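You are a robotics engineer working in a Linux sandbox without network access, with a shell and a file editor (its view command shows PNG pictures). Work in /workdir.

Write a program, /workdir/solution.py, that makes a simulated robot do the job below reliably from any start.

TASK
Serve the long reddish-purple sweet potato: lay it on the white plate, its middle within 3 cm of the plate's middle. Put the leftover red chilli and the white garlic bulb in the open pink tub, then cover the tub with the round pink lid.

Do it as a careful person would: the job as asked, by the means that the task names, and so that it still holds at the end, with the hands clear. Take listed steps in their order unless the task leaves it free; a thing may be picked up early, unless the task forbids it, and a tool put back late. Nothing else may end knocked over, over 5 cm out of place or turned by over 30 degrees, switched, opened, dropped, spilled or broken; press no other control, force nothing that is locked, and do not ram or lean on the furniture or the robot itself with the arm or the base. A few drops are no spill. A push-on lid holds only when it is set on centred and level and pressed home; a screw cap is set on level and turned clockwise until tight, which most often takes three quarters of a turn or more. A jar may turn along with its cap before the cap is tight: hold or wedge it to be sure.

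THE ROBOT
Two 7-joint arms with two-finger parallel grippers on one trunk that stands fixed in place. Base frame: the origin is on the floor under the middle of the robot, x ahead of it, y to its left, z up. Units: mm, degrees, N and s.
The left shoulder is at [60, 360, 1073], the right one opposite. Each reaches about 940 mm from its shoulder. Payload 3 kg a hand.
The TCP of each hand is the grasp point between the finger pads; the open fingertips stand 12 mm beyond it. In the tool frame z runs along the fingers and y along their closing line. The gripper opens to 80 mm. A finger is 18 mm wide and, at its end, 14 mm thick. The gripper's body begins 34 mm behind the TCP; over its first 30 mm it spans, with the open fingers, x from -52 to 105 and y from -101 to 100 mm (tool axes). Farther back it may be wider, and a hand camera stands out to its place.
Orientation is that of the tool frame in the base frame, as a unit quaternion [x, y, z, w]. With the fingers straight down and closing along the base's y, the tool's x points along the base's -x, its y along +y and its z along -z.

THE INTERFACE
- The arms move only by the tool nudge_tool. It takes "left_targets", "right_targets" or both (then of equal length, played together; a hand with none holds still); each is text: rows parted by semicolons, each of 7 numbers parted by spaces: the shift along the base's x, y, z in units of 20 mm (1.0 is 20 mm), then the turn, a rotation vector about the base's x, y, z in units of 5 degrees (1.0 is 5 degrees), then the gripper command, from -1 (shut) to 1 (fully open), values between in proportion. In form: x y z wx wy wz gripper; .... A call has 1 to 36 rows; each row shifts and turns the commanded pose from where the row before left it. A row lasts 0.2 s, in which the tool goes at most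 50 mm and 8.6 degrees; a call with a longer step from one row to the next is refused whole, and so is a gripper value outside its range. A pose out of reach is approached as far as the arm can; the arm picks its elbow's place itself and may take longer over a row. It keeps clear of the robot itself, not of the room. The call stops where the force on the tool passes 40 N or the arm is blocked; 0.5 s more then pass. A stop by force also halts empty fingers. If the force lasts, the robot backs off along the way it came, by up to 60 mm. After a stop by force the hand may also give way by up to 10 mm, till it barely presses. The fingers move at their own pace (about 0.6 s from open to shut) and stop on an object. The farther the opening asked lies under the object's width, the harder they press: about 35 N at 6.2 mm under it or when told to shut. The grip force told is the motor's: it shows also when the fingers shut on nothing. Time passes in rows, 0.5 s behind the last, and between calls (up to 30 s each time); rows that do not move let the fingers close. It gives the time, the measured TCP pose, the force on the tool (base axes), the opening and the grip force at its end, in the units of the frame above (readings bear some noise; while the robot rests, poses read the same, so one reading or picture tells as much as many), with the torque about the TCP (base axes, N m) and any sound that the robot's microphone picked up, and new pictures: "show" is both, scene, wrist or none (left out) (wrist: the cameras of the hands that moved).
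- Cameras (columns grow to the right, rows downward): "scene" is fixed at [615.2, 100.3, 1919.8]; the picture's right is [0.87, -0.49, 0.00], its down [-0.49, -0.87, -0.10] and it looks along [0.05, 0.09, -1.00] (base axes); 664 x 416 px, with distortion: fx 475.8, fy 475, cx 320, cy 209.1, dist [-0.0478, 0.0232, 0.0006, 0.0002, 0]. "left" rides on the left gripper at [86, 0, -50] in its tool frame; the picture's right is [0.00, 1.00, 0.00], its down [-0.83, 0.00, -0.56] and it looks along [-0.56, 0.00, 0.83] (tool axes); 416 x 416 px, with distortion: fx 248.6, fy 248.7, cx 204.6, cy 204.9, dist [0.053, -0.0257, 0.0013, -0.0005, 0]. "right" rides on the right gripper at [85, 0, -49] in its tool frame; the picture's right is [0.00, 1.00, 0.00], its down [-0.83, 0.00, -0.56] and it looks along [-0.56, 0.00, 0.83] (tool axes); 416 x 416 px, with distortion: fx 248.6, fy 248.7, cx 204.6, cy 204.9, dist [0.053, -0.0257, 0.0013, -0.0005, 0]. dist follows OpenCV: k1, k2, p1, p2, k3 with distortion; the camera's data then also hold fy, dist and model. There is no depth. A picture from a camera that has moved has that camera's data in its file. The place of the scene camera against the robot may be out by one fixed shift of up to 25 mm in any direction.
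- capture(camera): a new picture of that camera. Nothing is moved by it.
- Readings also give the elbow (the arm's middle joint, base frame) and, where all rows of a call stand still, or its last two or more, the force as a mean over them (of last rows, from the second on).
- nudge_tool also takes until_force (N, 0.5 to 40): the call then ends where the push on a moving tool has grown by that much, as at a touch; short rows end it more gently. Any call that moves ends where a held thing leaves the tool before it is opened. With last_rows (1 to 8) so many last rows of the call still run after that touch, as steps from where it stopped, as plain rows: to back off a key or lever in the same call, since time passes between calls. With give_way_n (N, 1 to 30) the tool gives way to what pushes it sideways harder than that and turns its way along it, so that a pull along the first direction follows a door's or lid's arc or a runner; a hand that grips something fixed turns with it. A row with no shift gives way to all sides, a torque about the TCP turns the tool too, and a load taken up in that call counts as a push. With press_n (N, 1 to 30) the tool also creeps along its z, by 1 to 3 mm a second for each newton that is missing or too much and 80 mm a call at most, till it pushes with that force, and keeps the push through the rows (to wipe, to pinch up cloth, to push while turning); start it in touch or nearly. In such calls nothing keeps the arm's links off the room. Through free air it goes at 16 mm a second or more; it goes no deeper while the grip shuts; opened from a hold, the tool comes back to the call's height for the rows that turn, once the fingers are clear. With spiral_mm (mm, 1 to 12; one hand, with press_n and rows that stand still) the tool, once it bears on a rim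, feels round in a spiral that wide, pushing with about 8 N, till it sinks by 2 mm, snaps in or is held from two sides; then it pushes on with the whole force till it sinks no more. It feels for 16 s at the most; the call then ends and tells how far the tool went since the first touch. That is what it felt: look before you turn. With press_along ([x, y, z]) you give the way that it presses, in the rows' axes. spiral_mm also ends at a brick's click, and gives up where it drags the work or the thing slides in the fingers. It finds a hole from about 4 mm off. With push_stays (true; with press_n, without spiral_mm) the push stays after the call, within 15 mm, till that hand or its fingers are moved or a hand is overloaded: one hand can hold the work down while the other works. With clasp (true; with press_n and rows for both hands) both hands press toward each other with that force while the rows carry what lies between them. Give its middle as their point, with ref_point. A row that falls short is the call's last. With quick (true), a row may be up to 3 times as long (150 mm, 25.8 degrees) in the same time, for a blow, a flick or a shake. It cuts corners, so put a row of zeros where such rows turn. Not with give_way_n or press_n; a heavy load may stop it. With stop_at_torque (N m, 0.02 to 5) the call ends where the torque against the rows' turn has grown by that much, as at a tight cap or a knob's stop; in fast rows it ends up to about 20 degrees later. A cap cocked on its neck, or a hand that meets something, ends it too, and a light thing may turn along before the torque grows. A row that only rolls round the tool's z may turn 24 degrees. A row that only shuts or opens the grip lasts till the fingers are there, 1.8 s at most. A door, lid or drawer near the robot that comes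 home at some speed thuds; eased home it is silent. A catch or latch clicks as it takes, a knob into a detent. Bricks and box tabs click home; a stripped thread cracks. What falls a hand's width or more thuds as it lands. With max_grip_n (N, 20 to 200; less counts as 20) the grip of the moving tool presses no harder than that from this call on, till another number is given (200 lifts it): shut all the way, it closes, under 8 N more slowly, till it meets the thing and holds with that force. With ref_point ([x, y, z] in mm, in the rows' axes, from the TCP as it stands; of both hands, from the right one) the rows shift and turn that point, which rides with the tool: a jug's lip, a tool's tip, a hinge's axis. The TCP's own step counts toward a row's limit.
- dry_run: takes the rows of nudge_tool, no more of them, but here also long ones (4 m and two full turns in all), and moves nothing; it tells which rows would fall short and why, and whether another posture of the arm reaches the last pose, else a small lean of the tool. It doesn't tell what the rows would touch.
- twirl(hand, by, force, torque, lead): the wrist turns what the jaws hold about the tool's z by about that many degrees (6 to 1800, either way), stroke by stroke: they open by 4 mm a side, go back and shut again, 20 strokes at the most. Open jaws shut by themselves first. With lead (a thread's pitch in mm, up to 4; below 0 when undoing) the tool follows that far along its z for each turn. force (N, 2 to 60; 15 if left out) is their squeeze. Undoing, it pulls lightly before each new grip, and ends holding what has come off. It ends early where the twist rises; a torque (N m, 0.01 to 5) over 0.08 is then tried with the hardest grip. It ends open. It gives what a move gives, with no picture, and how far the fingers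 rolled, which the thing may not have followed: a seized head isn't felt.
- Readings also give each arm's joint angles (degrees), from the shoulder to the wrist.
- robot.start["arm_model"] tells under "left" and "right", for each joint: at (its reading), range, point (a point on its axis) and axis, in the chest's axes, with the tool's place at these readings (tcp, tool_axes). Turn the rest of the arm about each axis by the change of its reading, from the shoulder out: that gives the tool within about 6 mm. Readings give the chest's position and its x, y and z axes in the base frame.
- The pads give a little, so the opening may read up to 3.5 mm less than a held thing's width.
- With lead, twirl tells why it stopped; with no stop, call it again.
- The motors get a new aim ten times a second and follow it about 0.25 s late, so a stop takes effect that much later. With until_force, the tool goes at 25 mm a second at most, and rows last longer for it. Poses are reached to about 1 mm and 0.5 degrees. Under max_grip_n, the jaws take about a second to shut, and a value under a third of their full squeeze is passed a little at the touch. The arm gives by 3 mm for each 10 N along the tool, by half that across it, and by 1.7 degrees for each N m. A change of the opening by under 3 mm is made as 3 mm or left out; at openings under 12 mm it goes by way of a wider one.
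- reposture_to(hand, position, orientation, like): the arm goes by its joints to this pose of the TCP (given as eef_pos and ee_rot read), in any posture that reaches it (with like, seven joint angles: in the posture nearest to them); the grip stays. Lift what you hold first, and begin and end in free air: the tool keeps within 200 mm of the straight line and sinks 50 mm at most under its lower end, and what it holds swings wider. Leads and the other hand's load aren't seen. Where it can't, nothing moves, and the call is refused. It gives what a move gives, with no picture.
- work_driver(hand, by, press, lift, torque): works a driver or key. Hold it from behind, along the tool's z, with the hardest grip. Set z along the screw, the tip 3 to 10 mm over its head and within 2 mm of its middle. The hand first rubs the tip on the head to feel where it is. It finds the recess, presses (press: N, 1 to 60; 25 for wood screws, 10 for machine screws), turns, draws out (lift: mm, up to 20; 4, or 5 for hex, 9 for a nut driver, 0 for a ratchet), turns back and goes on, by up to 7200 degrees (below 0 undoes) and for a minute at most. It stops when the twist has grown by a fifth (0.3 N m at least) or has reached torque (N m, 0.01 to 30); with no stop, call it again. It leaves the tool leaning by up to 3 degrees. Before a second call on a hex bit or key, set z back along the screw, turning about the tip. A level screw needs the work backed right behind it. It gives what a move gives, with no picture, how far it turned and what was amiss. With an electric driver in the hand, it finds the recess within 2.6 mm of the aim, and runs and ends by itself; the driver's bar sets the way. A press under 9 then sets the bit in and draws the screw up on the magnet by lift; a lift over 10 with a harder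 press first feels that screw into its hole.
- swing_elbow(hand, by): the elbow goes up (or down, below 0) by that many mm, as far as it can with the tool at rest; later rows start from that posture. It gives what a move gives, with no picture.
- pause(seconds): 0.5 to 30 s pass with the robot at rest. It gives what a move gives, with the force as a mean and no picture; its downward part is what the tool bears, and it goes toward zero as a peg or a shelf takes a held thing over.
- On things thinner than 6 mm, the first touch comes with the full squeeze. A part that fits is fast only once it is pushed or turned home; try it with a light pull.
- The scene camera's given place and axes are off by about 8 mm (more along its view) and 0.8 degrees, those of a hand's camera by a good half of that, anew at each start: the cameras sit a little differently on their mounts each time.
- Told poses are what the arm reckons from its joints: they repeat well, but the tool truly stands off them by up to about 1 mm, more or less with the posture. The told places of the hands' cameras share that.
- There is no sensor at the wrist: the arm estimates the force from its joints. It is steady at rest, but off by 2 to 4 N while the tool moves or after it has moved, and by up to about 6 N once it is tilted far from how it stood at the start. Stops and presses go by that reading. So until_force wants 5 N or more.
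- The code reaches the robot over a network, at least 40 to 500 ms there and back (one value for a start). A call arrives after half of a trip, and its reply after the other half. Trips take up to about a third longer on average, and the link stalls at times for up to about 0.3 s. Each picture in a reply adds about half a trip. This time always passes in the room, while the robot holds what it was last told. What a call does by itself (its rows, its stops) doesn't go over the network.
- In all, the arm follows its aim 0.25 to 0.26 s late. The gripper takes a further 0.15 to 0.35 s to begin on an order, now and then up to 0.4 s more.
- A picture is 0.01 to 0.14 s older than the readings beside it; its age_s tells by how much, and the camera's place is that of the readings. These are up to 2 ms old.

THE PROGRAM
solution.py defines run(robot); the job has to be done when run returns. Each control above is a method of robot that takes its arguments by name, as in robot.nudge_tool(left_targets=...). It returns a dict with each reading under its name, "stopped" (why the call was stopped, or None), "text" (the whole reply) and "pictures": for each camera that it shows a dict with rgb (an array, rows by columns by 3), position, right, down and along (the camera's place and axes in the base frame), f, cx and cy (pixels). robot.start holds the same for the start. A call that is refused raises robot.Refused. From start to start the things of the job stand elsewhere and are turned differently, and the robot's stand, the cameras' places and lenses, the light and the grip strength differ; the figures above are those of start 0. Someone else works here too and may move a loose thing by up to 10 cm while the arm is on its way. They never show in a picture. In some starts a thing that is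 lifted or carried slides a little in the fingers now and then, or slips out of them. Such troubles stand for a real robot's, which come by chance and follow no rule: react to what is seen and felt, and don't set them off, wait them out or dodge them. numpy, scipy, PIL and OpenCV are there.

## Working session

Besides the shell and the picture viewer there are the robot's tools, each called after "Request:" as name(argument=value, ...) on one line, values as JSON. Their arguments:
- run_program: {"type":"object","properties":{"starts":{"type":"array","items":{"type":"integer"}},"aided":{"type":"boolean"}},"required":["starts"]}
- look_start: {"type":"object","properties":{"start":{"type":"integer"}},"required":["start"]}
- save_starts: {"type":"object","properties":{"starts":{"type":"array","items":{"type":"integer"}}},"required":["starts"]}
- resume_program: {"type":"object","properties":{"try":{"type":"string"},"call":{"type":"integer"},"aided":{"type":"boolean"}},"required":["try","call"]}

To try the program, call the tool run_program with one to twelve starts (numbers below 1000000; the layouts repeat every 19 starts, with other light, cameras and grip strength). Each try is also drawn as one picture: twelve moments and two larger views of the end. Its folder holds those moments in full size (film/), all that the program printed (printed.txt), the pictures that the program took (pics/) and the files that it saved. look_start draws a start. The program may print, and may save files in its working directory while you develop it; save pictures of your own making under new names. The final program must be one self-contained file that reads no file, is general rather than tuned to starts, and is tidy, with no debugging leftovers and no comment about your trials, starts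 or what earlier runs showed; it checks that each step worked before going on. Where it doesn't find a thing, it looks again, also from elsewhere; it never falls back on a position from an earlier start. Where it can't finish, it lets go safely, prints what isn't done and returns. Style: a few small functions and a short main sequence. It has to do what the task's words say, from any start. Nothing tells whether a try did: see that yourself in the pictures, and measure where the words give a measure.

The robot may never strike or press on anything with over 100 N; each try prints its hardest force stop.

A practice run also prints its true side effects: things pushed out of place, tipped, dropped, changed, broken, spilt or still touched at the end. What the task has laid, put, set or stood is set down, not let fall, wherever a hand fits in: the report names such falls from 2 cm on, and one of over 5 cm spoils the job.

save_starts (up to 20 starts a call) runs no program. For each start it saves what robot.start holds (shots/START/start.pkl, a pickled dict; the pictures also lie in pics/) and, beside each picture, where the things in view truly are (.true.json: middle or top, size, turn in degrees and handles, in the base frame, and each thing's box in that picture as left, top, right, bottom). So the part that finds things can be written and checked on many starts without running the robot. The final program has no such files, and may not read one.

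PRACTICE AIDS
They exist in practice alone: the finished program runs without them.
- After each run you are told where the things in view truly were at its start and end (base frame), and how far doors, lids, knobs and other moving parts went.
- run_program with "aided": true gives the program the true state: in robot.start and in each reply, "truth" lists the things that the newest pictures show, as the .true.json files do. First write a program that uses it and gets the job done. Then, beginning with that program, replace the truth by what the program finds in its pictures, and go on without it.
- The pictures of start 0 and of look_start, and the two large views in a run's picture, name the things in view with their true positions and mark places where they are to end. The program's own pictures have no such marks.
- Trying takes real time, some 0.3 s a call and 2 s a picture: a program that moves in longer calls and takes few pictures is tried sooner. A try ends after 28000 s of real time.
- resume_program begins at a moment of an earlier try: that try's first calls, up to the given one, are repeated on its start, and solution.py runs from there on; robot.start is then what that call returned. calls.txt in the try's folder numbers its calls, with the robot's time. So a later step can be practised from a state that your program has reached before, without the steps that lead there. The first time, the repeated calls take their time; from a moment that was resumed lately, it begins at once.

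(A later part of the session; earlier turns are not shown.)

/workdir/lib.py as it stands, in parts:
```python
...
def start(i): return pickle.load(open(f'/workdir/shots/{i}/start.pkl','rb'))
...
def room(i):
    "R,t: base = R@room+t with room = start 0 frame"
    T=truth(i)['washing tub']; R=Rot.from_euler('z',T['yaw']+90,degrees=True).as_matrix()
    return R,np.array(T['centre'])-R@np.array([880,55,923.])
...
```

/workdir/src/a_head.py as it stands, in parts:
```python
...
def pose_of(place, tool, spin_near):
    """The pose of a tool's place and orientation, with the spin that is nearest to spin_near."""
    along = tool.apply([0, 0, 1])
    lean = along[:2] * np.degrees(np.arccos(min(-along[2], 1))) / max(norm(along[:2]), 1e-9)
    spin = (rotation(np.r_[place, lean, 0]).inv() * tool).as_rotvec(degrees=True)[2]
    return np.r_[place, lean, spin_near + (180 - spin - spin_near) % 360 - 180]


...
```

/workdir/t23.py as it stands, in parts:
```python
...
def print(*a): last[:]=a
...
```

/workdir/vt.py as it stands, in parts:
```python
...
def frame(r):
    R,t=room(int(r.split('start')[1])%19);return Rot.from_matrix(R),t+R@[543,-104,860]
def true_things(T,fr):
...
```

```bash
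cd /workdir; ls; ls tries 2>/dev/null | tail -30; cat fn.sh; cat t43.py; cat lib.py | head -60; cat vt.py
```

```text
base.py
cands.pkl
e1.py
e2.py
e3.py
e4.py
e5.py
fake.py
fn.sh
geo.py
handview.py
kin.py
lib.py
log.txt
mk.sh
mont.py
mounts.pkl
pics
record.pkl
rep.pkl
runs
scene_err.pkl
shots
sim.py
solution.py
src
src_aided
start0
t1.py
t2.py
t20.py
t21.py
t22.py
t23.py
t24.py
t25.py
t26.py
t27.py
t28.py
t29.py
t3.py
t30.py
t31.py
t32.py
t33.py
t34.py
t35.py
t36.py
t37.py
t38.py
t39.py
t4.py
t40.py
t41.py
t42.py
t43.py
t5.py
t6.py
t7.py
t8.py
t9.py
v
vt.py
show () 
{ 
    python3 - "$@" <<'E'
import sys,re
L=open(f'/workdir/runs/{sys.argv[1]}/log.txt').read().split('\n');a,b=float(sys.argv[2]),float(sys.argv[3]);t=0
for l in L:
    if l[0]!=' ': t=float(l.split()[0])
    if a<=t<=b: print(re.sub(r' +',' ',l).replace('err [0. 0. 0. 0. 0. 0.]','').replace('; the commanded pose is now the measured one','').replace('(left hand)','')[:290])
E

}
import sys,re,glob,numpy as np
exec(open('src/a_head.py').read());np.set_printoptions(precision=0,suppress=True,linewidth=200)
for f in sorted(sum([glob.glob(f'runs/{a}*/log.txt') for a in sys.argv[1:]],[])):
    L=open(f).read().split('\n');o=f[5:-8];last=None;g=None
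    for i,l in enumerate(L):
        m=re.match(r'([\d.]+) (\w+) \[([^\]]*)\].* op ([\d.]+)',l)
        if m:
            p=np.array(m[3].split(),float);op=float(m[4])
            if m[2]=='grip' and 5<op<23 and p[2]<12:g=(p,op)
            last=p
        if l==' REL' and g:
            A,B=rotation(g[0]).as_matrix(),rotation(last).as_matrix();print(o,'grasp',g[0],g[1],'pitch %.0f'%np.degrees(np.arcsin(-A[2,0])),'rel',last,'tilt %.0f'%np.degrees(np.arcsin(B[2,0])));g=None
import pickle,json,numpy as np,cv2
from PIL import Image
from scipy.spatial.transform import Rotation as Rot
np.set_printoptions(precision=1,suppress=True,linewidth=200)
def start(i): return pickle.load(open(f'/workdir/shots/{i}/start.pkl','rb'))
def truth(i):
    T={}
    for c in ('scene','left','right'):
        for t in json.load(open(f'/workdir/shots/{i}/pics/000_{c}.true.json'))['things']: T[t['name']]=t
    return T
def loadpic(p):
    d=json.load(open(p[:-4]+'.json')); d={k:(np.array(v) if isinstance(v,list) else v) for k,v in d.items()}
    d['rgb']=np.array(Image.open(p).convert('RGB')); return d
def KR(p):
    return np.array([[p['f'],0,p['cx']],[0,p.get('fy',p['f']),p['cy']],[0,0,1.]]),np.array([p['right'],p['down'],p['along']]),np.array(p.get('dist',np.zeros(5)),float)
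def proj(p,X):
    K,R,d=KR(p); Y=(np.asarray(X,float).reshape(-1,3)-p['position'])@R.T
    return cv2.projectPoints(Y,np.zeros(3),np.zeros(3),K,d)[0].reshape(-1,2)
def rays(p,uv):
    K,R,d=KR(p); n=cv2.undistortPoints(np.asarray(uv,float).reshape(-1,1,2),K,d).reshape(-1,2)
    v=np.c_[n,np.ones(len(n))]@R; return v/np.linalg.norm(v,axis=1,keepdims=True)
def onz(p,uv,z):
    v=rays(p,uv); return p['position']+v*((z-p['position'][2])/v[:,2])[:,None]
def room(i):
    "R,t: base = R@room+t with room = start 0 frame"
    T=truth(i)['washing tub']; R=Rot.from_euler('z',T['yaw']+90,degrees=True).as_matrix()
    return R,np.array(T['centre'])-R@np.array([880,55,923.])
def tri(obs):
    A=np.zeros((3,3));b=np.zeros(3);L=[]
    for p,uv,(R,t) in obs:
        v=R.T@rays(p,[uv])[0]; o=R.T@(p['position']-t); M=np.eye(3)-np.outer(v,v); A+=M;b+=M@o;L.append((M,o))
    X=np.linalg.solve(A,b); return X,[round(float(np.linalg.norm(M@(X-o))),1) for M,o in L]
import glob
def records(r):
    "[(file, camera, truth, extra)] of a run"
    R=pickle.load(open(f'/workdir/runs/{r}/record.pkl','rb'));out=[];fs=sorted(glob.glob(f'/workdir/runs/{r}/pics/*.png'));k=0
    for cam,pos,T,extra in R:
        for j in range(k,len(fs)):
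            if fs[j].endswith(cam+'.png') and '/000_' not in fs[j] and np.abs(np.array(json.load(open(fs[j][:-4]+'.json'))['position'])-pos).max()<0.06:
                out.append((fs[j],cam,T,extra));k=j+1;break
    return out
import sys,time
from lib import *
exec(open('/workdir/src/a_head.py').read()+open('/workdir/src/b_see.py').read())
np.set_printoptions(precision=1,suppress=True,linewidth=200)
NAMES={'sweet potato':'potato','chilli':'chilli','garlic':'garlic','plate':'plate','washing tub':'tub','tub lid':'lid','mug':'mug'}
RUNS=sorted(r.split('/')[-2] for r in glob.glob('/workdir/runs/01[158]_*/record.pkl'))
def frame(r):
    R,t=room(int(r.split('start')[1])%19);return Rot.from_matrix(R),t+R@[543,-104,860]
def true_things(T,fr):
    out={}
    for t in T:
        n=NAMES.get(t['name'])
        if n and 'centre' in t:
            p=fr[0].inv().apply(np.array(t['centre'])-fr[1]);p[2]-=t['size'][2]/2
            if p[2]<2.5:p[2]=0
            y=t.get('yaw',0)-fr[0].as_rotvec(degrees=True)[2]
            if n=='mug':p-=turn(y).apply([19.5,0,0])
            out[n]=Thing(p,y)
    return out
def pictures(r):
    fr=frame(r);R=records(r)[1:];grey=steel_tone(loadpic(R[0][0]));out=[]
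    for f,c,T,x in R:
        P=Picture(loadpic(f),grey);P.reframe(*fr);P.file=f;P.truth=true_things(T,fr);P.held,P.opening,P.pose=x[:3]
        cx=int(P.lens[0,2]);w=max(int(1.28*P.opening)-8,0);P.tones[268:,:cx-w]=np.nan;P.tones[268:,cx+w:]=np.nan;P.tones[400:]=np.nan
        out.append(P)
    return out
MOUNTS=pickle.load(open('mounts.pkl','rb'))
def true_pictures(r):
    out=pictures(r);m=MOUNTS[r]
    for P in out: P.correct(m)
    return out
def canvas(P,s=2):
    p=loadpic(P.file);im=cv2.undistort(p['rgb'],P.lens,np.array(p['dist']));return cv2.resize(im,None,fx=s,fy=s,interpolation=cv2.INTER_CUBIC)
def dots(im,P,pts,col,s=2):
    q=(pts.reshape(-1,3)-P.place)@(P.lens@P.axes).T
    for u,v,d in q:
        if d>1 and abs(u/d)<3000 and abs(v/d)<3000: cv2.circle(im,(int((u/d+.5)*s),int((v/d+.5)*s)),1,col,-1)
def sheet(ims,cols,f='v/m.png'):
    h=max(i.shape[0] for i in ims);w=max(i.shape[1] for i in ims);W=np.zeros((h*((len(ims)+cols-1)//cols),w*cols,3),np.uint8)
    for k,i in enumerate(ims): W[h*(k//cols):h*(k//cols)+i.shape[0],w*(k%cols):w*(k%cols)+i.shape[1]]=i
    Image.fromarray(W).save(f)
```

```bash
cd /workdir; ls runs | tail -14; ls runs/021_start20; grep -n -B4 -A3 'REL' runs/021_start20/log.txt | cut -c1-250; cat runs/021_start27/calls.txt | cut -c1-400 | head; cat runs/021_start27/printed.txt; grep -n grip runs/021_start20/log.txt | cut -c1-220
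```

```text
018_start19
018_start6
018_start9
019_start10
020_start19
020_start30
021_start20
021_start21
021_start23
021_start25
021_start27
021_start29
021_start31
021_start36
calls.txt
film
film.png
log.txt
pics
printed.txt
record2.pkl
solution.py
95-112.0 swing [ 359.8  125.   199.3   34.9  -18.8 -158.1] err [-0.2  0.1  0.2 -0.  -0.2  0. ] F [1.0, 0.4, 2.2] q [  17.   61.   11.   41.   -6.   39. -136.] op 10.3 
96- PIC 11 left
97-112.9 move [ 360.8  125.7  199.5   34.8  -18.7 -158.1] err [ 0.8  0.8  0.4 -0.1 -0.1  0. ] F [0.9, 0.1, 1.5] q [  17.   61.   11.   40.   -6.   40. -136.] op 10.3 
98-119.0 move [ 361.   124.7   66.2   35.5  -19.  -158.2] err [ 1.  -0.2  4.1  0.5 -0.4 -0. ] F [0.9, 0.6, 5.6] q [  16.   69.   12.   45.   -7.   26. -137.] op 10.3 
99: REL
100-121.0 grip [ 361.   124.9   66.1   35.5  -19.  -158.2] err [0. 0. 0. 0. 0. 0.] F [1.6, 1.0, 1.3] q [  16.   69.   12.   46.   -7.   26. -137.] op 18.2 
101-122.8 grip [ 361.   124.9   66.1   35.5  -19.  -158.2] err [0. 0. 0. 0. 0. 0.] F [1.6, 1.0, 1.3] q [  16.   69.   12.   46.   -7.   26. -137.] op 2.4 
102-126.1 move [ 358.9  125.1  195.2   35.   -18.2 -158.5] err [-1.1  0.2 -3.9  0.   0.4 -0.4] F [1.4, 1.8, 1.4] q [  16.   60.   12.   42.   -8.   39. -136.] op 2.4 
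--
123-157.7 swing [ 348.8  120.9  195.6   29.8  -20.1 -152.8] err [ 0.1 -0.   0.4 -0.4 -0.1 -0.1] F [1.4, 1.3, 0.7] q [  16.   61.   13.   40.   -3.   45. -132.] op 48.2 
124- PIC 14 left
125-158.6 move [ 348.9  120.8  195.    30.2  -20.  -152.9] err [ 0.2 -0.1 -0.2  0.1 -0.  -0.2] F [1.4, 0.6, 1.8] q [  16.   60.   13.   41.   -4.   44. -132.] op 48.2 
126-164.8 move [ 349.7  120.8   60.5   30.6  -20.  -152.2] err [ 1.  -0.1  2.3  0.5 -0.   0.4] F [1.1, 0.3, 5.3] q [  16.   68.   13.   47.   -4.   30. -132.] op 48.2 
127: REL
128-166.3 grip [ 349.8  120.7   59.1   30.5  -19.9 -152.1] err [0. 0. 0. 0. 0. 0.] F [0.5, 1.1, 5.6] q [  16.   68.   13.   46.   -4.   30. -132.] op 56.4 
129-172.2 grip [ 347.9  120.3   60.4   29.8  -19.8 -152. ] err [0. 0. 0. 0. 0. 0.] F [-1.0, 1.1, 7.4] q [  16.   68.   13.   47.   -4.   31. -132.] op 45.8 
130-173.0 move [ 348.3  120.9   61.6   29.9  -19.8 -152. ] err [ 0.4  0.6 -1.8  0.1  0.   0. ] F [-1.3, 0.2, 5.2] q [  16.   68.   13.   47.   -4.   31. -132.] op 45.4 
1 3.3 s nudge_tool
2 5.7 s nudge_tool
3 8.1 s nudge_tool
Stopped because the right arm does not get out of the way. Not done: potato to plate, chilli to tub, garlic to tub, lid to tub
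39:35.7 grip [  80.9  347.7  332.8   33.7   -6.6 -191.3] err [0. 0. 0. 0. 0. 0.] F [1.7, -0.4, 1.1] q [   5.  -14.    7.  129.    3.   31. -182.] op 72.0 
46:46.4 grip [  94.8  490.5   19.4    1.4    0.2 -174.3] err [0. 0. 0. 0. 0. 0.] F [2.3, 0.1, 2.3] q [  -2.   20.   -1.  123.    0.   36. -177.] op 45.8 
55:60.0 grip [ 119.5  186.9   25.6    1.     0.4 -158.4] err [0. 0. 0. 0. 0. 0.] F [0.7, 0.3, 1.0] q [  18.   32.    7.  102.   -6.   46. -130.] op 67.2 
68:71.4 grip [ 252.5  183.4  247.4   34.2   -7.1 -187.8] err [0. 0. 0. 0. 0. 0.] F [2.4, 0.3, 0.9] q [  14.   27.    9.   89.  -18.   31. -155.] op 0.0 
79:87.3 grip [ 253.9  183.5  246.7   33.5   -7.5 -187.7] err [0. 0. 0. 0. 0. 0.] F [1.4, -0.1, 0.7] q [  14.   27.    9.   88.  -16.   32. -156.] op 79.9 
83:90.1 grip [ 253.9  183.5  246.7   33.5   -7.5 -187.7] err [0. 0. 0. 0. 0. 0.] F [1.3, -0.2, 0.7] q [  14.   27.    9.   88.  -16.   32. -156.] op 40.1 
92:102.8 grip [  55.9  377.3   13.2    2.8    3.5 -125.7] err [0. 0. 0. 0. 0. 0.] F [2.2, 1.0, 1.4] q [  11.   17.   -2.  130.   -7.   31. -110.] op 12.0 
100:121.0 grip [ 361.   124.9   66.1   35.5  -19.  -158.2] err [0. 0. 0. 0. 0. 0.] F [1.6, 1.0, 1.3] q [  16.   69.   12.   46.   -7.   26. -137.] op 18.2 
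101:122.8 grip [ 361.   124.9   66.1   35.5  -19.  -158.2] err [0. 0. 0. 0. 0. 0.] F [1.6, 1.0, 1.3] q [  16.   69.   12.   46.   -7.   26. -137.] op 2.4 
105:132.1 grip [ 236.1  182.5  256.6   32.6   -8.2 -189.5] err [0. 0. 0. 0. 0. 0.] F [3.1, -0.4, 1.5] q [   9.   24.   15.   91.  -18.   33. -156.] op 79.9 
111:133.9 grip [ 236.   182.4  256.8   32.6   -8.1 -189.5] err [0. 0. 0. 0. 0. 0.] F [3.0, -0.4, 1.5] q [   9.   24.   15.   91.  -18.   33. -156.] op 72.0 
120:148.1 grip [ 236.4  503.1   20.5    0.     0.3 -127.5] err [0. 0. 0. 0. 0. 0.] F [0.9, 0.0, 0.8] q [  -4.   42.    2.   84.   -2.   53. -130.] op 48.2 
128:166.3 grip [ 349.8  120.7   59.1   30.5  -19.9 -152.1] err [0. 0. 0. 0. 0. 0.] F [0.5, 1.1, 5.6] q [  16.   68.   13.   46.   -4.   30. -132.] op 56.4 
129:172.2 grip [ 347.9  120.3   60.4   29.8  -19.8 -152. ] err [0. 0. 0. 0. 0. 0.] F [-1.0, 1.1, 7.4] q [  16.   68.   13.   47.   -4.   31. -132.] op 45.8 
131:174.6 grip [ 348.9  121.2   60.4   30.3  -19.5 -152.3] err [0. 0. 0. 0. 0. 0.] F [0.1, 0.6, 2.1] q [  16.   68.   13.   47.   -5.   31. -132.] op 64.1 
132:176.7 grip [ 348.9  121.    61.3   30.2  -19.5 -152.1] err [0. 0. 0. 0. 0. 0.] F [1.9, -0.1, 4.5] q [  16.   68.   13.   47.   -5.   31. -132.] op 43.0 
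136:184.4 grip [ 235.9  183.1  255.7   32.3   -8.3 -189.1] err [0. 0. 0. 0. 0. 0.] F [0.9, 0.8, 0.5] q [  11.   24.   12.   91.  -16.   33. -157.] op 79.9 
142:186.6 grip [ 235.9  183.1  255.7   32.3   -8.3 -189.1] err [0. 0. 0. 0. 0. 0.] F [0.9, 0.8, 0.5] q [  11.   24.   12.   91.  -16.   33. -157.] op 48.0 
149:198.7 grip [ 416.5  369.4   41.2   33.7   -3.8 -185.4] err [0. 0. 0. 0. 0. 0.] F [0.9, 0.5, 1.7] q [   2.   75.   11.   36.  -14.   36. -175.] op 22.8 
157:219.9 grip [ 317.   159.   166.4   32.   -11.  -197.3] err [0. 0. 0. 0. 0. 0.] F [2.3, -0.3, 1.4] q [  11.   47.   15.   69.  -19.   33. -167.] op 44.9 
161:227.3 grip [ 227.6  184.8  375.7   35.1   -8.4 -188.9] err [0. 0. 0. 0. 0. 0.] F [1.1, -0.2, 1.1] q [   8.   19.   18.   83.  -16.   44. -158.] op 79.7 
```

```bash
cd /workdir; sed -i 's/p\[2\]<12:g=/p[2]<18:g=/' t43.py; python3 t43.py 015 018 020 021; grep -h REL runs/02[01]*/printed.txt
```

```text
018_start11 grasp [  99.  371.   14.    2.    0. -136.] 9.1 pitch -2 rel [ 372.  119.   62.   32.  -23. -161.] tilt 21
018_start14 grasp [ 80. 441.  15.  -1. -10. -93.] 9.9 pitch 10 rel [ 372.  195.   61.   26.   26. -186.] tilt 22
018_start15 grasp [  82.  440.   16.  -13.   -2. -173.] 9.8 pitch 13 rel [ 360.  196.   60.   22.   25. -186.] tilt 19
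018_start16 grasp [ 85. 396.  15.   5. -10. -65.] 9.9 pitch 11 rel [ 362.  196.   60.   23.   26. -186.] tilt 19
018_start17 grasp [ 108.  434.   15.    4.    1. -162.] 9.4 pitch -4 rel [ 366.  114.   61.   24.  -30. -178.] tilt 22
018_start18 grasp [ 73. 426.  16.  -1. -16. -95.] 9.6 pitch 16 rel [ 334.  108.   64.   22.  -33. -186.] tilt 24
018_start19 grasp [ 28. 382.  15.   3. -10. -77.] 10.1 pitch 11 rel [ 358.  171.   64.   36.    2. -228.] tilt 22
018_start6 grasp [  68.  444.   15.  -13.   -1. -176.] 13.8 pitch 13 rel [ 369.  194.   61.   26.   25. -188.] tilt 21
018_start9 grasp [ 22. 441.  15.   7.  -9. -54.] 9.6 pitch 11 rel [ 358.  172.   64.   36.    2. -227.] tilt 22
020_start19 grasp [ 34. 370.  14.   3. -10. -76.] 13.3 pitch 11 rel [ 337.  111.   67.   23.  -32. -187.] tilt 25
020_start30 grasp [  94.  365.   14.    3.    1. -139.] 12.5 pitch -3 rel [ 376.  120.   62.   29.  -26. -166.] tilt 21
021_start20 grasp [  56.  377.   13.    3.    4. -126.] 12.0 pitch -4 rel [ 361.  125.   66.   36.  -19. -158.] tilt 25
021_start21 grasp [ 22. 344.  14.  12.   0.   2.] 13.6 pitch 12 rel [ 335.  111.   68.   23.  -31. -187.] tilt 26
021_start23 grasp [ 55. 418.  14.   0. -10. -89.] 13.9 pitch 10 rel [ 373.  184.   62.   30.   17. -206.] tilt 19
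021_start25 grasp [  64.  445.   14.  -13.   -1. -176.] 14.2 pitch 13 rel [378. 134.  61.  28. -21.  86.] tilt 18
021_start29 grasp [ 58. 423.  14.   1. -10. -87.] 13.7 pitch 10 rel [ 368.  194.   59.   25.   24. -193.] tilt 18
021_start31 grasp [  86.  425.   13.    2.    0. -160.] 13.5 pitch -2 rel [381. 140.  60.  28. -20.  79.] tilt 14
021_start36 grasp [ 33. 322.  14.  11.   4.  18.] 13.3 pitch 12 rel [ 392.  185.   59.   34.   14. -214.] tilt 20
REL chilli z 67 short -0.2 low 14 mean 37
REL garlic z 64 short 0.4 low 39 mean 39
REL chilli z 62 short 2.4 low 24 mean 38
REL garlic z 58 short 3.3 low 32 mean 32
REL chilli z 66 short 2.1 low 32 mean 44
REL garlic z 61 short 0.3 low 36 mean 36
REL chilli z 68 short 0.4 low 14 mean 39
REL garlic z 62 short 0.2 low 35 mean 35
REL chilli z 62 short 2.2 low 14 mean 35
REL garlic z 59 short 4.4 low 35 mean 35
REL chilli z 61 short -0.7 low 12 mean 33
REL garlic z 57 short 2.4 low 32 mean 32
REL chilli z 59 short -0.6 low 13 mean 32
REL garlic z 58 short 3.3 low 32 mean 32
REL chilli z 60 short 2.1 low 20 mean 36
REL garlic z 55 short 0.6 low 30 mean 30
REL chilli z 59 short -1.9 low 7 mean 31
REL garlic z 52 short -2.5 low 27 mean 27
```

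View /workdir/runs/021_start20/film.png

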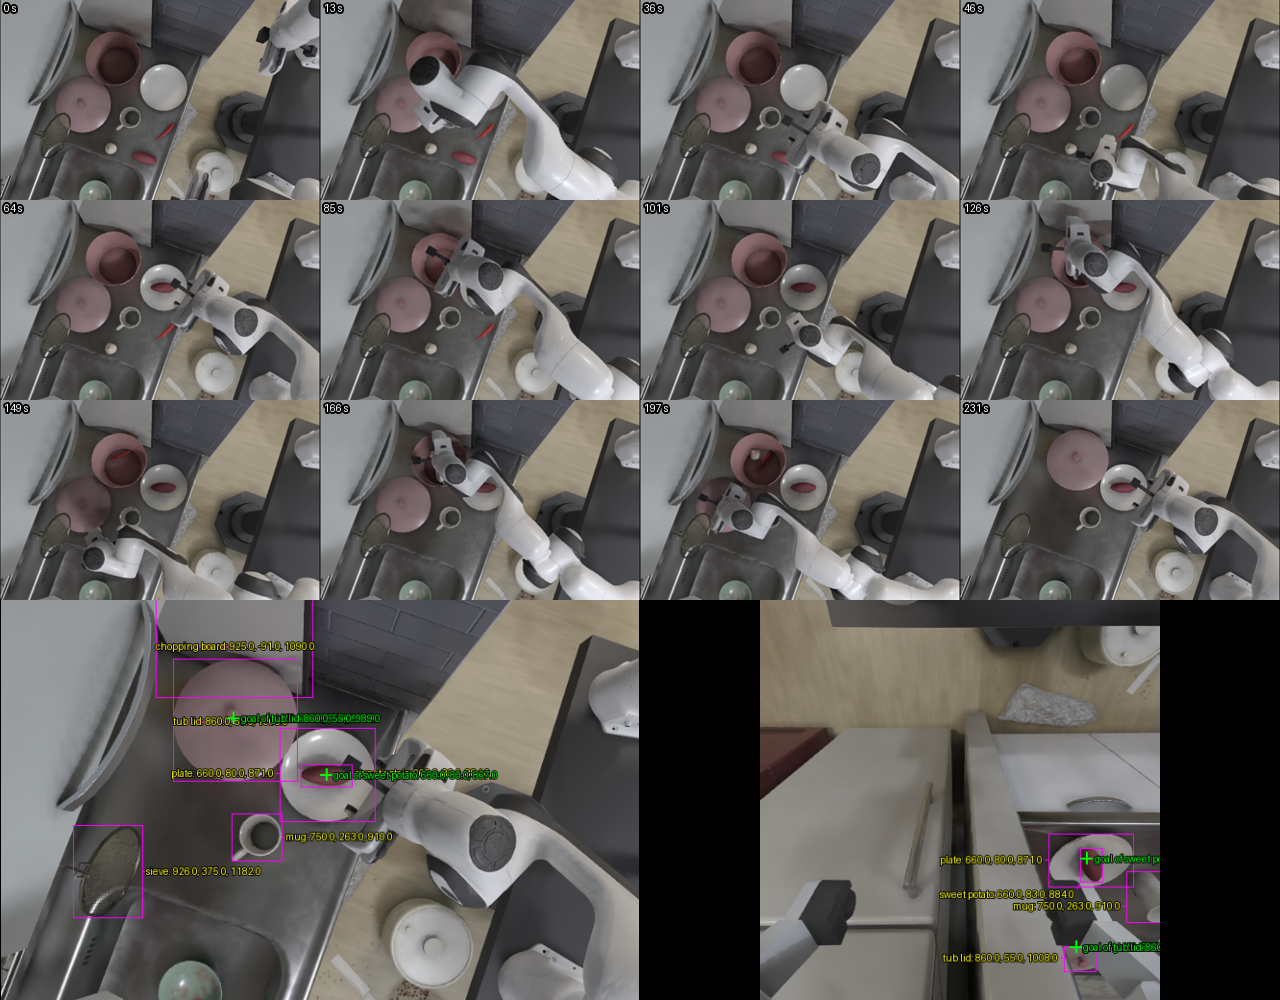

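```bash
cd /workdir; cat > t44.py <<'E'
from vt import *
for i in range(39):
    s=start(i);R,t=room(i%19);H=Rot.from_matrix(R);c=t+R@[543,-104,860]
    o=[]
    for h in ('right','left'):
        p=np.array(s[h+'_eef_pos']);q=Rot.from_quat(s[h+'_ee_rot'])
        o+=[p,H.inv().apply(p-c),round(pose_of(p,H.inv()*q,0)[5])]
    if i<19 or i in(27,29): print(i,round(H.as_rotvec(degrees=True)[2]),*o,H.inv().apply(np.array(s['right_elbow'])-c))
E
python3 t44.py; cat runs/019_start10/calls.txt | head -5; cat runs/019_start10/printed.txt | head
```

```text
0 0 [ 406.9  -55.7 1257.8] [-136.1   48.3  397.8] 0 [ 549.2  410.  1202.8] [  6.2 514.  342.8] 0 [-500.9 -256.   539. ]
1 0 [ 402.9  -77.1 1197.3] [-140.1   26.9  337.3] 0 [ 478.3  418.6 1260.3] [-64.7 522.6 400.3] 0 [-520.1 -267.   537.1]
2 0 [ 409.5  -30.7 1299.8] [-133.5   73.3  439.8] 0 [ 437.9  365.7 1262.6] [-105.1  469.7  402.6] 0 [-480.2 -238.   539. ]
3 0 [ 408.6  -41.  1248.8] [-134.4   63.   388.8] 0 [ 467.1  327.3 1207.8] [-75.9 431.3 347.8] 0 [-496.1 -248.1  538.8]
4 0 [ 332.3  -50.2 1237.9] [-110.7   53.8  377.9] 0 [ 400.6  384.8 1228.7] [-42.4 488.8 368.7] 0 [-440.1 -291.9  533. ]
5 0 [ 404.9  -65.3 1227.7] [-88.1  38.7 367.7] 0 [ 411.   405.1 1225.3] [-82.  509.1 365.3] 0 [-463.  -259.1  538. ]
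6 0 [ 334.7   32.7 1198.1] [-108.3   36.7  338.1] 0 [ 384.5  374.4 1259.2] [-58.5 378.4 399.2] 0 [-394.  -350.   538.9]
7 0 [ 484.7  -21.2 1244. ] [-58.3  82.8 384. ] 0 [ 542.9  383.4 1254.8] [ -0.1 487.4 394.8] 0 [-431.1 -213.   532.8]
8 45 [ 481.8   56.  1290.2] [-112.9 -197.2  430.2] -45 [ 393.1  464.2 1213. ] [113.1 154.1 353. ] -45 [-572.8 -198.2  511.9]
9 0 [ 405.3  -65.8 1235.7] [-137.7   38.2  375.7] 0 [ 442.2  354.2 1268.6] [-100.8  458.2  408.6] 0 [-513.1 -258.9  538.1]
10 0 [ 535.8   -7.9 1224. ] [ 92.8  96.1 364. ] 0 [ 478.1  409.8 1271.4] [ 35.1 513.8 411.4] 0 [-290.  -187.9  518.9]
11 0 [ 336.2    0.5 1304.2] [-106.8    4.5  444.2] 0 [ 351.2  417.  1253.5] [-91.8 421.  393.5] 0 [-399.9 -355.8  538.9]
12 45 [ 483.1   45.  1260. ] [-169.2 -205.9  400. ] -45 [  68.6  779.7 1256.3] [ 57.2 606.7 396.3] -45 [-640.2 -197.5  518.9]
13 0 [ 406.1  -56.9 1250.6] [-86.9  47.1 390.6] 0 [ 454.   355.8 1279.6] [-39.  459.8 419.6] 0 [-455.8 -254.1  539. ]
14 0 [ 335.4  -15.5 1212.7] [-107.6  -11.5  352.7] 0 [ 379.2  439.9 1296.7] [-63.8 443.9 436.7] 0 [-417.9 -378.   537.1]
15 45 [ 482.2   55.3 1276.3] [-162.6 -198.   416.3] -45 [  69.4  779.6 1264.5] [ 57.7 606.  404.5] -45 [-628.2 -195.5  514.1]
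16 0 [ 334.   -37.  1219.7] [-109.    67.   359.7] 0 [ 441.2  361.4 1237.1] [ -1.8 465.4 377.1] 0 [-434.2 -285.   533.9]
17 0 [ 409.8  -21.2 1267.1] [-83.2  82.8 407.1] 0 [ 532.9  443.3 1258.1] [ 39.9 547.3 398.1] 0 [-429.9 -239.2  539.1]
18 0 [ 400.3  -90.8 1251.5] [-142.7   13.2  391.5] 0 [ 495.3  427.4 1205.3] [-47.7 531.4 345.3] 0 [-527.9 -267.   536. ]
27 45 [ 525.3   66.7 1196.9] [ -74.5 -220.4  336.9] -45 [ 365.6  415.4 1226.1] [ 59.1 139.1 366.1] -45 [-553.2 -203.7  502. ]
29 0 [ 544.6    4.6 1242.6] [101.6 108.6 382.6] 0 [ 535.6  440.7 1240.9] [ 92.6 544.7 380.9] 0 [-273.9 -177.8  510.9]
1 5.0 s nudge_tool
None
['time: 5.0', 'right_eef_pos: [259.6, -259.9, 1250.0]', 'right_ee_rot: [0.0, 1.0, 0.002, -0.001]', 'right_contact_force: [-1.7, -1.3, 2.1]', 'right_ft_torque: [0.08, -0.03, -0.06]', 'right_opening: 79.9', 'right_grasp_force: 0.1', 'right_joint angles: [39.3, -59.4, -6.2, 138.4, -5.2, 100.8, 35.1]', 'right_elbow: [-113.1, -513.0, 1304.0]', "right joints allow a turn about the tool's z of: [190.0, -330.0]"]
```

View /workdir/runs/021_start27/film.png

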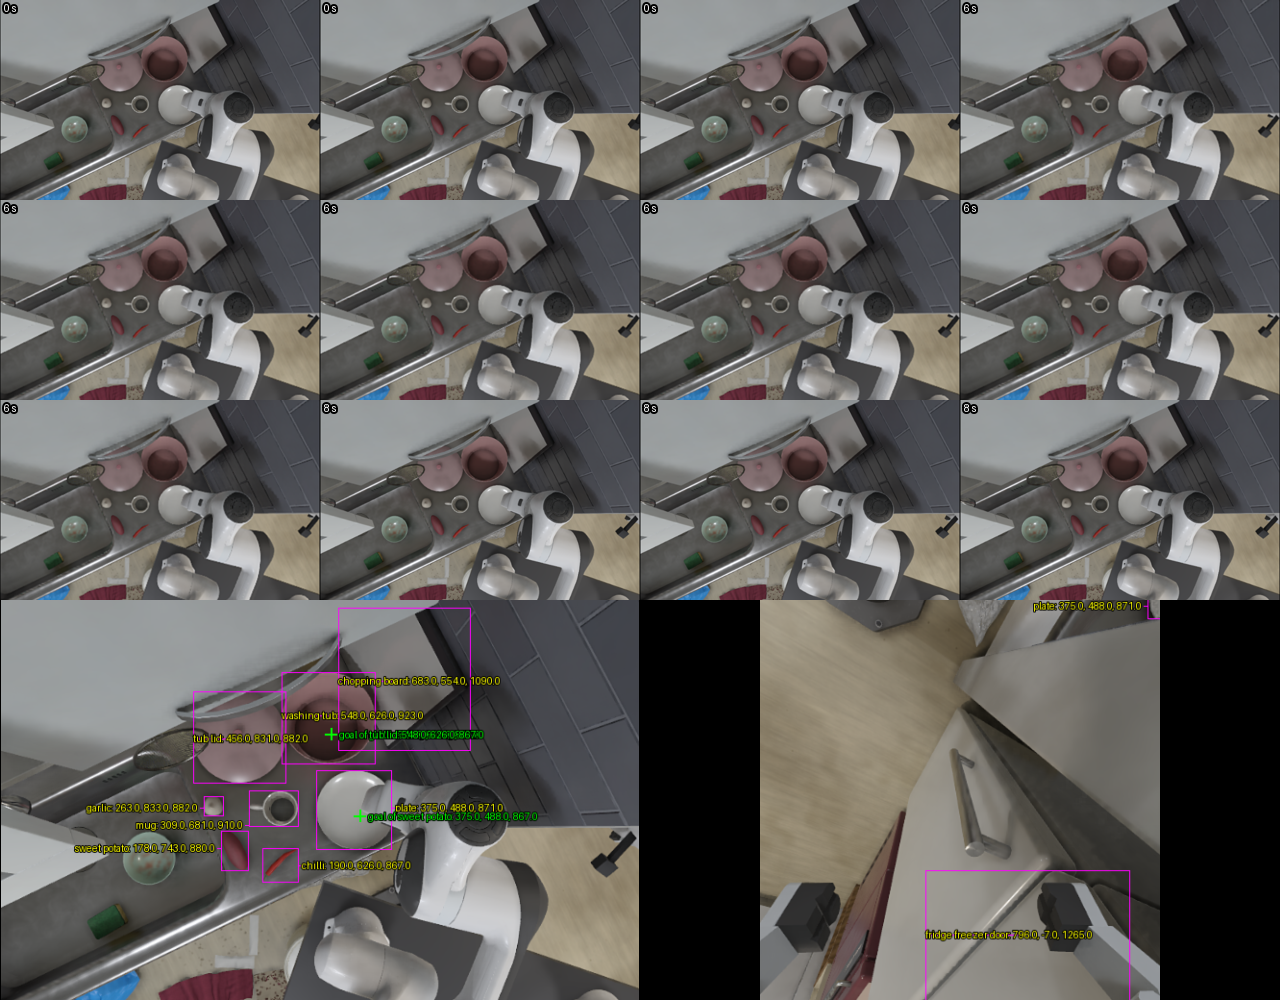

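```bash
cd /workdir; cat > t45.py <<'E'
from vt import *
for f in sorted(glob.glob('runs/*/record.pkl')):
    r=f.split('/')[1]
    try: R=pickle.load(open(f,'rb'))
    except Exception as e: continue
    fr=frame(r);last={};o=[]
    for k,(cam,pos,T,x) in enumerate(R):
        try: tt=true_things(T,fr)
        except Exception: continue
        for n,t in tt.items():
            if n in last and x[0]!=n and t.place[2]<1 and last[n].place[2]<1 and norm(t.place-last[n].place)>8: o.append(f'{k}:{n} {t.place[:2]-last[n].place[:2]} held={x[0]}')
            last[n]=t
    if o: print(r,' | '.join(o))
E
python3 t45.py; grep -H moved runs/02*/log.txt | awk '$NF>8' | cut -c1-120
```

```text
009_start0 15:lid [-6.  7.] held=None | 19:lid [-37.  42.] held=None
009_start11 13:garlic [   3. -209.] held=None | 14:mug [ 6.8 10. ] held=None | 15:garlic [ 4. -8.] held=None
009_start8 9:tub [-7.1  4.2] held=None
015_start2 14:lid [-35.  59.] held=None
017_start7 5:tub [-24.  -2.] held=None | 7:lid [-29.  14.] held=None
018_start17 8:chilli [27. 92.] held=None
018_start18 8:tub [-22.  -3.] held=None
018_start19 8:tub [-23.  -2.] held=None
018_start9 8:tub [-23.  -2.] held=None
runs/020_start19/log.txt:   tub [316.1 155.4   0. ] -0 moved 24.0
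runs/020_start19/log.txt:   chilli [323.2 114.5   0. ] 12 moved 41.6
runs/020_start19/log.txt:   chilli [318.5 137.2   0. ] 25 moved 22.4
runs/020_start19/log.txt:   garlic [322. 101.   0.] 0 moved 52.3
runs/020_start30/log.txt:   chilli [353.1 113.7   0. ] 24 moved 49.6
runs/020_start30/log.txt:   garlic [368.5 198.2   0. ] 0 moved 48.2
runs/021_start20/log.txt:   tub [315.1 156.2   0. ] 0 moved 23.0
runs/021_start20/log.txt:   chilli [342.3 111.9   0. ] 40 moved 52.0
runs/021_start20/log.txt:   chilli [315.6 142.    0. ] 77 moved 39.1
runs/021_start20/log.txt:   garlic [362.3 121.5   0. ] 0 moved 60.1
runs/021_start21/log.txt:   tub [316.7 155.6   0. ] 0 moved 22.7
runs/021_start21/log.txt:   chilli [ 44.3 345.4   0. ] 4 moved 8.7
runs/021_start21/log.txt:   chilli [312.5  96.7   0. ] 13 moved 59.1
runs/021_start21/log.txt:   chilli [301.2  92.6   0. ] 3 moved 12.0
runs/021_start21/log.txt:   garlic [369.6 124.1   0. ] 0 moved 63.0
runs/021_start23/log.txt:   chilli [ 56.5 397.3   0. ] 91 moved 9.4
runs/021_start23/log.txt:   chilli [358.8 199.    0. ] 149 moved 47.3
runs/021_start23/log.txt:   garlic [391.9 152.5   0. ] 0 moved 56.7
runs/021_start25/log.txt:   chilli [390.7 163.    0. ] 81 moved 53.3
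runs/021_start25/log.txt:   chilli [390.9 141.8   0. ] 80 moved 21.4
runs/021_start25/log.txt:   garlic [389.3 199.4   0. ] 0 moved 63.0
runs/021_start25/log.txt:   lid [381.2 431.3   0. ] -0 moved 70.4
runs/021_start29/log.txt:   chilli [ 60.5 389.5   0. ] 83 moved 8.5
runs/021_start29/log.txt:   chilli [ 59.7 400.8   0. ] 94 moved 11.4
runs/021_start29/log.txt:   chilli [353.3 205.2   0. ] 165 moved 46.5
runs/021_start29/log.txt:   chilli [346.5 185.2   0. ] 151 moved 20.7
runs/021_start29/log.txt:   garlic [367.4 213.2   0. ] 0 moved 58.6
runs/021_start29/log.txt:   chilli [358.2 174.9   0. ] 147 moved 16.1
runs/021_start31/log.txt:   chilli [391.1 172.1   0. ] 91 moved 56.6
runs/021_start31/log.txt:   chilli [399.2 151.2   0. ] 72 moved 22.9
runs/021_start31/log.txt:   garlic [374.8 203.8   0. ] -0 moved 56.6
runs/021_start31/log.txt:   lid [395.3 378.5   0. ] -0 moved 24.1
runs/021_start36/log.txt:   chilli [370.8 211.    0. ] 140 moved 55.3
runs/021_start36/log.txt:   garlic [389.9 199.    0. ] 0 moved 57.4
```

```bash
cd /workdir; . fn.sh; grep -n -B8 -A25 'moved 70.4' runs/021_start25/log.txt | sed 's/  */ /g' | cut -c1-190; cat runs/021_start25/printed.txt
```

```text
141-221.8 grip [ 251.8 178.6 249.3 34.9 -4.8 -183.8] err [0. 0. 0. 0. 0. 0.] F [0.9, -0.6, -3.9] q [ -1. 5. 18. 120. -17. 21. -154.] op 48.0 
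142-227.6 move [ 289.4 255.6 209. 31.7 4.4 -104.4] err [-0.1 -0.7 0.4 0.2 -0. -0. ] F [1.4, -0.8, -2.8] q [ 4. 12. 5. 114. -24. 25. -76.] op 48.0 
143-228.8 swing [ 289.5 255.8 208.6 31.6 4.5 -104.4] err [ 0. -0.5 0. 0.2 0.1 -0. ] F [0.7, -1.4, -2.6] q [ 4. 12. 5. 114. -24. 25. -76.] op 48.0 
144-231.8 move [327.3 321. 172.9 28.3 12.9 -30.7] err [-1. -0.3 -0.5 0.1 -0.1 0. ] F [0.8, -2.3, -0.8] q [ 13. 20. -9. 107. -26. 28. -6.] op 48.0 
145-232.9 swing [327.2 321.3 173.1 28.4 13. -30.9] err [-1.1 -0. -0.3 0.2 -0.1 -0.2] F [0.8, -1.7, -0.9] q [ 13. 20. -9. 107. -26. 28. -6.] op 48.0 
146-236.2 move [419.2 372.5 111.2 25.2 21. 36.9] err [ 0.1 0.4 0.2 -0.1 0.1 0.2] F [1.5, 1.2, -4.0] q [ 19. 44. -23. 82. -13. 34. 52.] op 48.0 
147-237.6 swing [418.7 372.6 111.1 25.2 21. 36.7] err [-0.4 0.5 0.1 -0.1 0.1 0. ] F [-0.3, -3.1, -1.3] q [ 8. 42. -8. 81. -28. 36. 60.] op 48.0 
148- PIC 14 left
149: lid [381.2 431.3 0. ] -0 moved 70.4
150-243.2 move [380.9 430.1 111.9 33.9 -4. -5.6] err [ 0.5 -1.2 0.9 -0.1 -0.1 0.2] F [1.1, -3.3, -1.3] q [-28. 36. 24. 99. -14. 15. -4.] op 48.0 
151-244.7 swing [381.2 431.1 110.9 33.9 -4. -5.6] err [ 0.8 -0.2 -0.1 -0.1 -0.1 0.2] F [-0.3, -1.2, -3.8] q [-21. 34. 17. 100. -2. 14. -13.] op 48.0 
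152- PIC 15 left
153- lid [382.7 428.5 0. ] -0 moved 3.2
154-246.3 move [381.5 429. 111. 33.8 -4. -5.6] err [-0.5 0.4 0. -0.2 -0. 0.2] F [1.0, 0.0, -1.9] q [-20. 34. 17. 100. -3. 14. -12.] op 48.0 
155-250.1 move [381.4 428.8 41. 34. -3.9 -6.2] err [-0.6 0.2 0. 0.1 -0. -0.4] F [1.4, -2.2, -1.6] q [-19. 41. 15. 99. -4. 7. -13.] op 48.0 
156-251.9 grip [381.3 428.5 40.8 34. -3.9 -6.2] err [0. 0. 0. 0. 0. 0.] F [3.1, -2.0, -2.7] q [-19. 41. 15. 99. -4. 7. -13.] op 22.7 
157-253.3 move [381.4 428.4 60.9 34. -3.9 -6.2] err [ 0.1 -0.1 0.1 0. 0. 0. ] F [-0.6, -1.6, -2.6] q [-19. 39. 16. 100. -4. 9. -13.] op 22.7 
158-260.1 move [338.9 165.4 211.9 34.2 -3.9 -6.2] err [-0.2 0.3 0.1 0.1 -0. 0. ] F [0.3, -1.6, -1.7] q [ 3. 23. 14. 100. -24. 25. 26.] op 22.6 
159-261.2 swing [338.8 165.3 212. 34. -3.9 -6.2] err [-0.3 0.2 0.2 0. 0. 0. ] F [-0.6, -1.4, -1.7] q [ 2. 22. 14. 101. -23. 25. 26.] op 22.6 
160-262.2 move [338.8 165.3 211.9 34. -3.9 -6.2] err [-0.3 0.2 0.1 0. 0. 0. ] F [-0.6, -1.3, -1.7] q [ 2. 22. 14. 101. -23. 25. 26.] op 22.6 
161-265.3 move [338.8 165.1 167.4 34.2 -4.3 -6.1] err [-0.3 -0. 12.6 0.2 -0.3 0.1] F [-0.3, 0.7, -1.3] q [ 4. 26. 12. 102. -26. 20. 29.] op 22.6 stopped in row 12 (left hand): the force on t
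162-266.7 move [338.9 165. 167. 34.4 -4. -6.1] err [-0.2 -0.1 12.2 0.4 -0.1 0.1] F [-0.6, 0.6, 0.4] q [ 4. 26. 11. 102. -26. 20. 30.] op 22.7 stopped in row 3 (left hand): the force on the t
163-267.7 move [339. 164.9 168.4 33.7 -3.8 -6.2] err [ 0.1 -0.1 -0.6 -0.7 0.2 -0.1] F [-0.3, 0.1, -0.9] q [ 4. 26. 12. 102. -26. 21. 29.] op 22.7 
164-269.6 grip [338.9 164.9 168.7 34.2 -3.6 -6.2] err [0. 0. 0. 0. 0. 0.] F [0.0, -0.4, -0.8] q [ 5. 26. 11. 102. -27. 20. 30.] op 44.6 
165-271.4 move [339. 165.3 238.2 34.2 -3.6 -6.3] err [ 0.1 0.4 -0.5 -0. -0. -0.1] F [0.1, -1.7, -2.1] q [ 3. 21. 14. 99. -22. 28. 24.] op 44.6 
166-275.7 move [270.6 172.1 259.7 35.8 -4.3 -66.1] err [-0.1 -0.4 1.1 0.1 -0.1 -0.1] F [2.5, 0.1, -1.6] q [ -7. 8. 24. 115. -22. 23. -33.] op 44.6 
167-276.8 swing [270.7 171.8 259.6 35.8 -4.4 -66. ] err [-0. -0.7 1. 0. -0.2 0. ] F [2.5, 0.0, -1.6] q [ -7. 8. 24. 115. -22. 23. -33.] op 44.6 
168-279.4 move [ 240. 175.5 314.2 37.6 -4.5 -127.9] err [ 0. 0.7 -1.3 0.2 0.3 -0.3] F [0.7, -1.0, -2.4] q [ -10. -1. 28. 118. -14. 26. -100.] op 44.6 
169-280.6 swing [ 240.1 175.4 314.3 37.7 -4.5 -127.8] err [ 0.1 0.6 -1.2 0.3 0.2 -0.1] F [0.5, -0.8, -2.1] q [ -10. -1. 28. 118. -14. 26. -100.] op 44.6 
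170-283.2 move [ 234. 183.8 369.5 38.8 -5. -183.6] err [-0.1 -0.6 0.1 -0.2 0.3 0.3] F [-0.5, -0.4, -2.9] q [ -7. -5. 23. 115. -8. 31. -161.] op 44.6 
171-284.4 swing [ 234. 184. 369.6 38.9 -4.9 -183.5] err [-0.1 -0.4 0.2 -0.1 0.4 0.4] F [-0.6, -0.2, -2.7] q [ -7. -5. 23. 115. -8. 31. -161.] op 44.6 
172-286.2 grip [ 234. 184. 369.6 38.9 -4.9 -183.5] err [0. 0. 0. 0. 0. 0.] F [-0.6, -0.3, -2.8] q [ -7. -5. 23. 115. -8. 31. -161.] op 79.7 
173- PIC 16 left
174- plate [116.8 185.1 0. ] 0 moved 0.7
REL chilli z 61 short -0.7 low 12 mean 33
REL garlic z 57 short 2.4 low 32 mean 32
```

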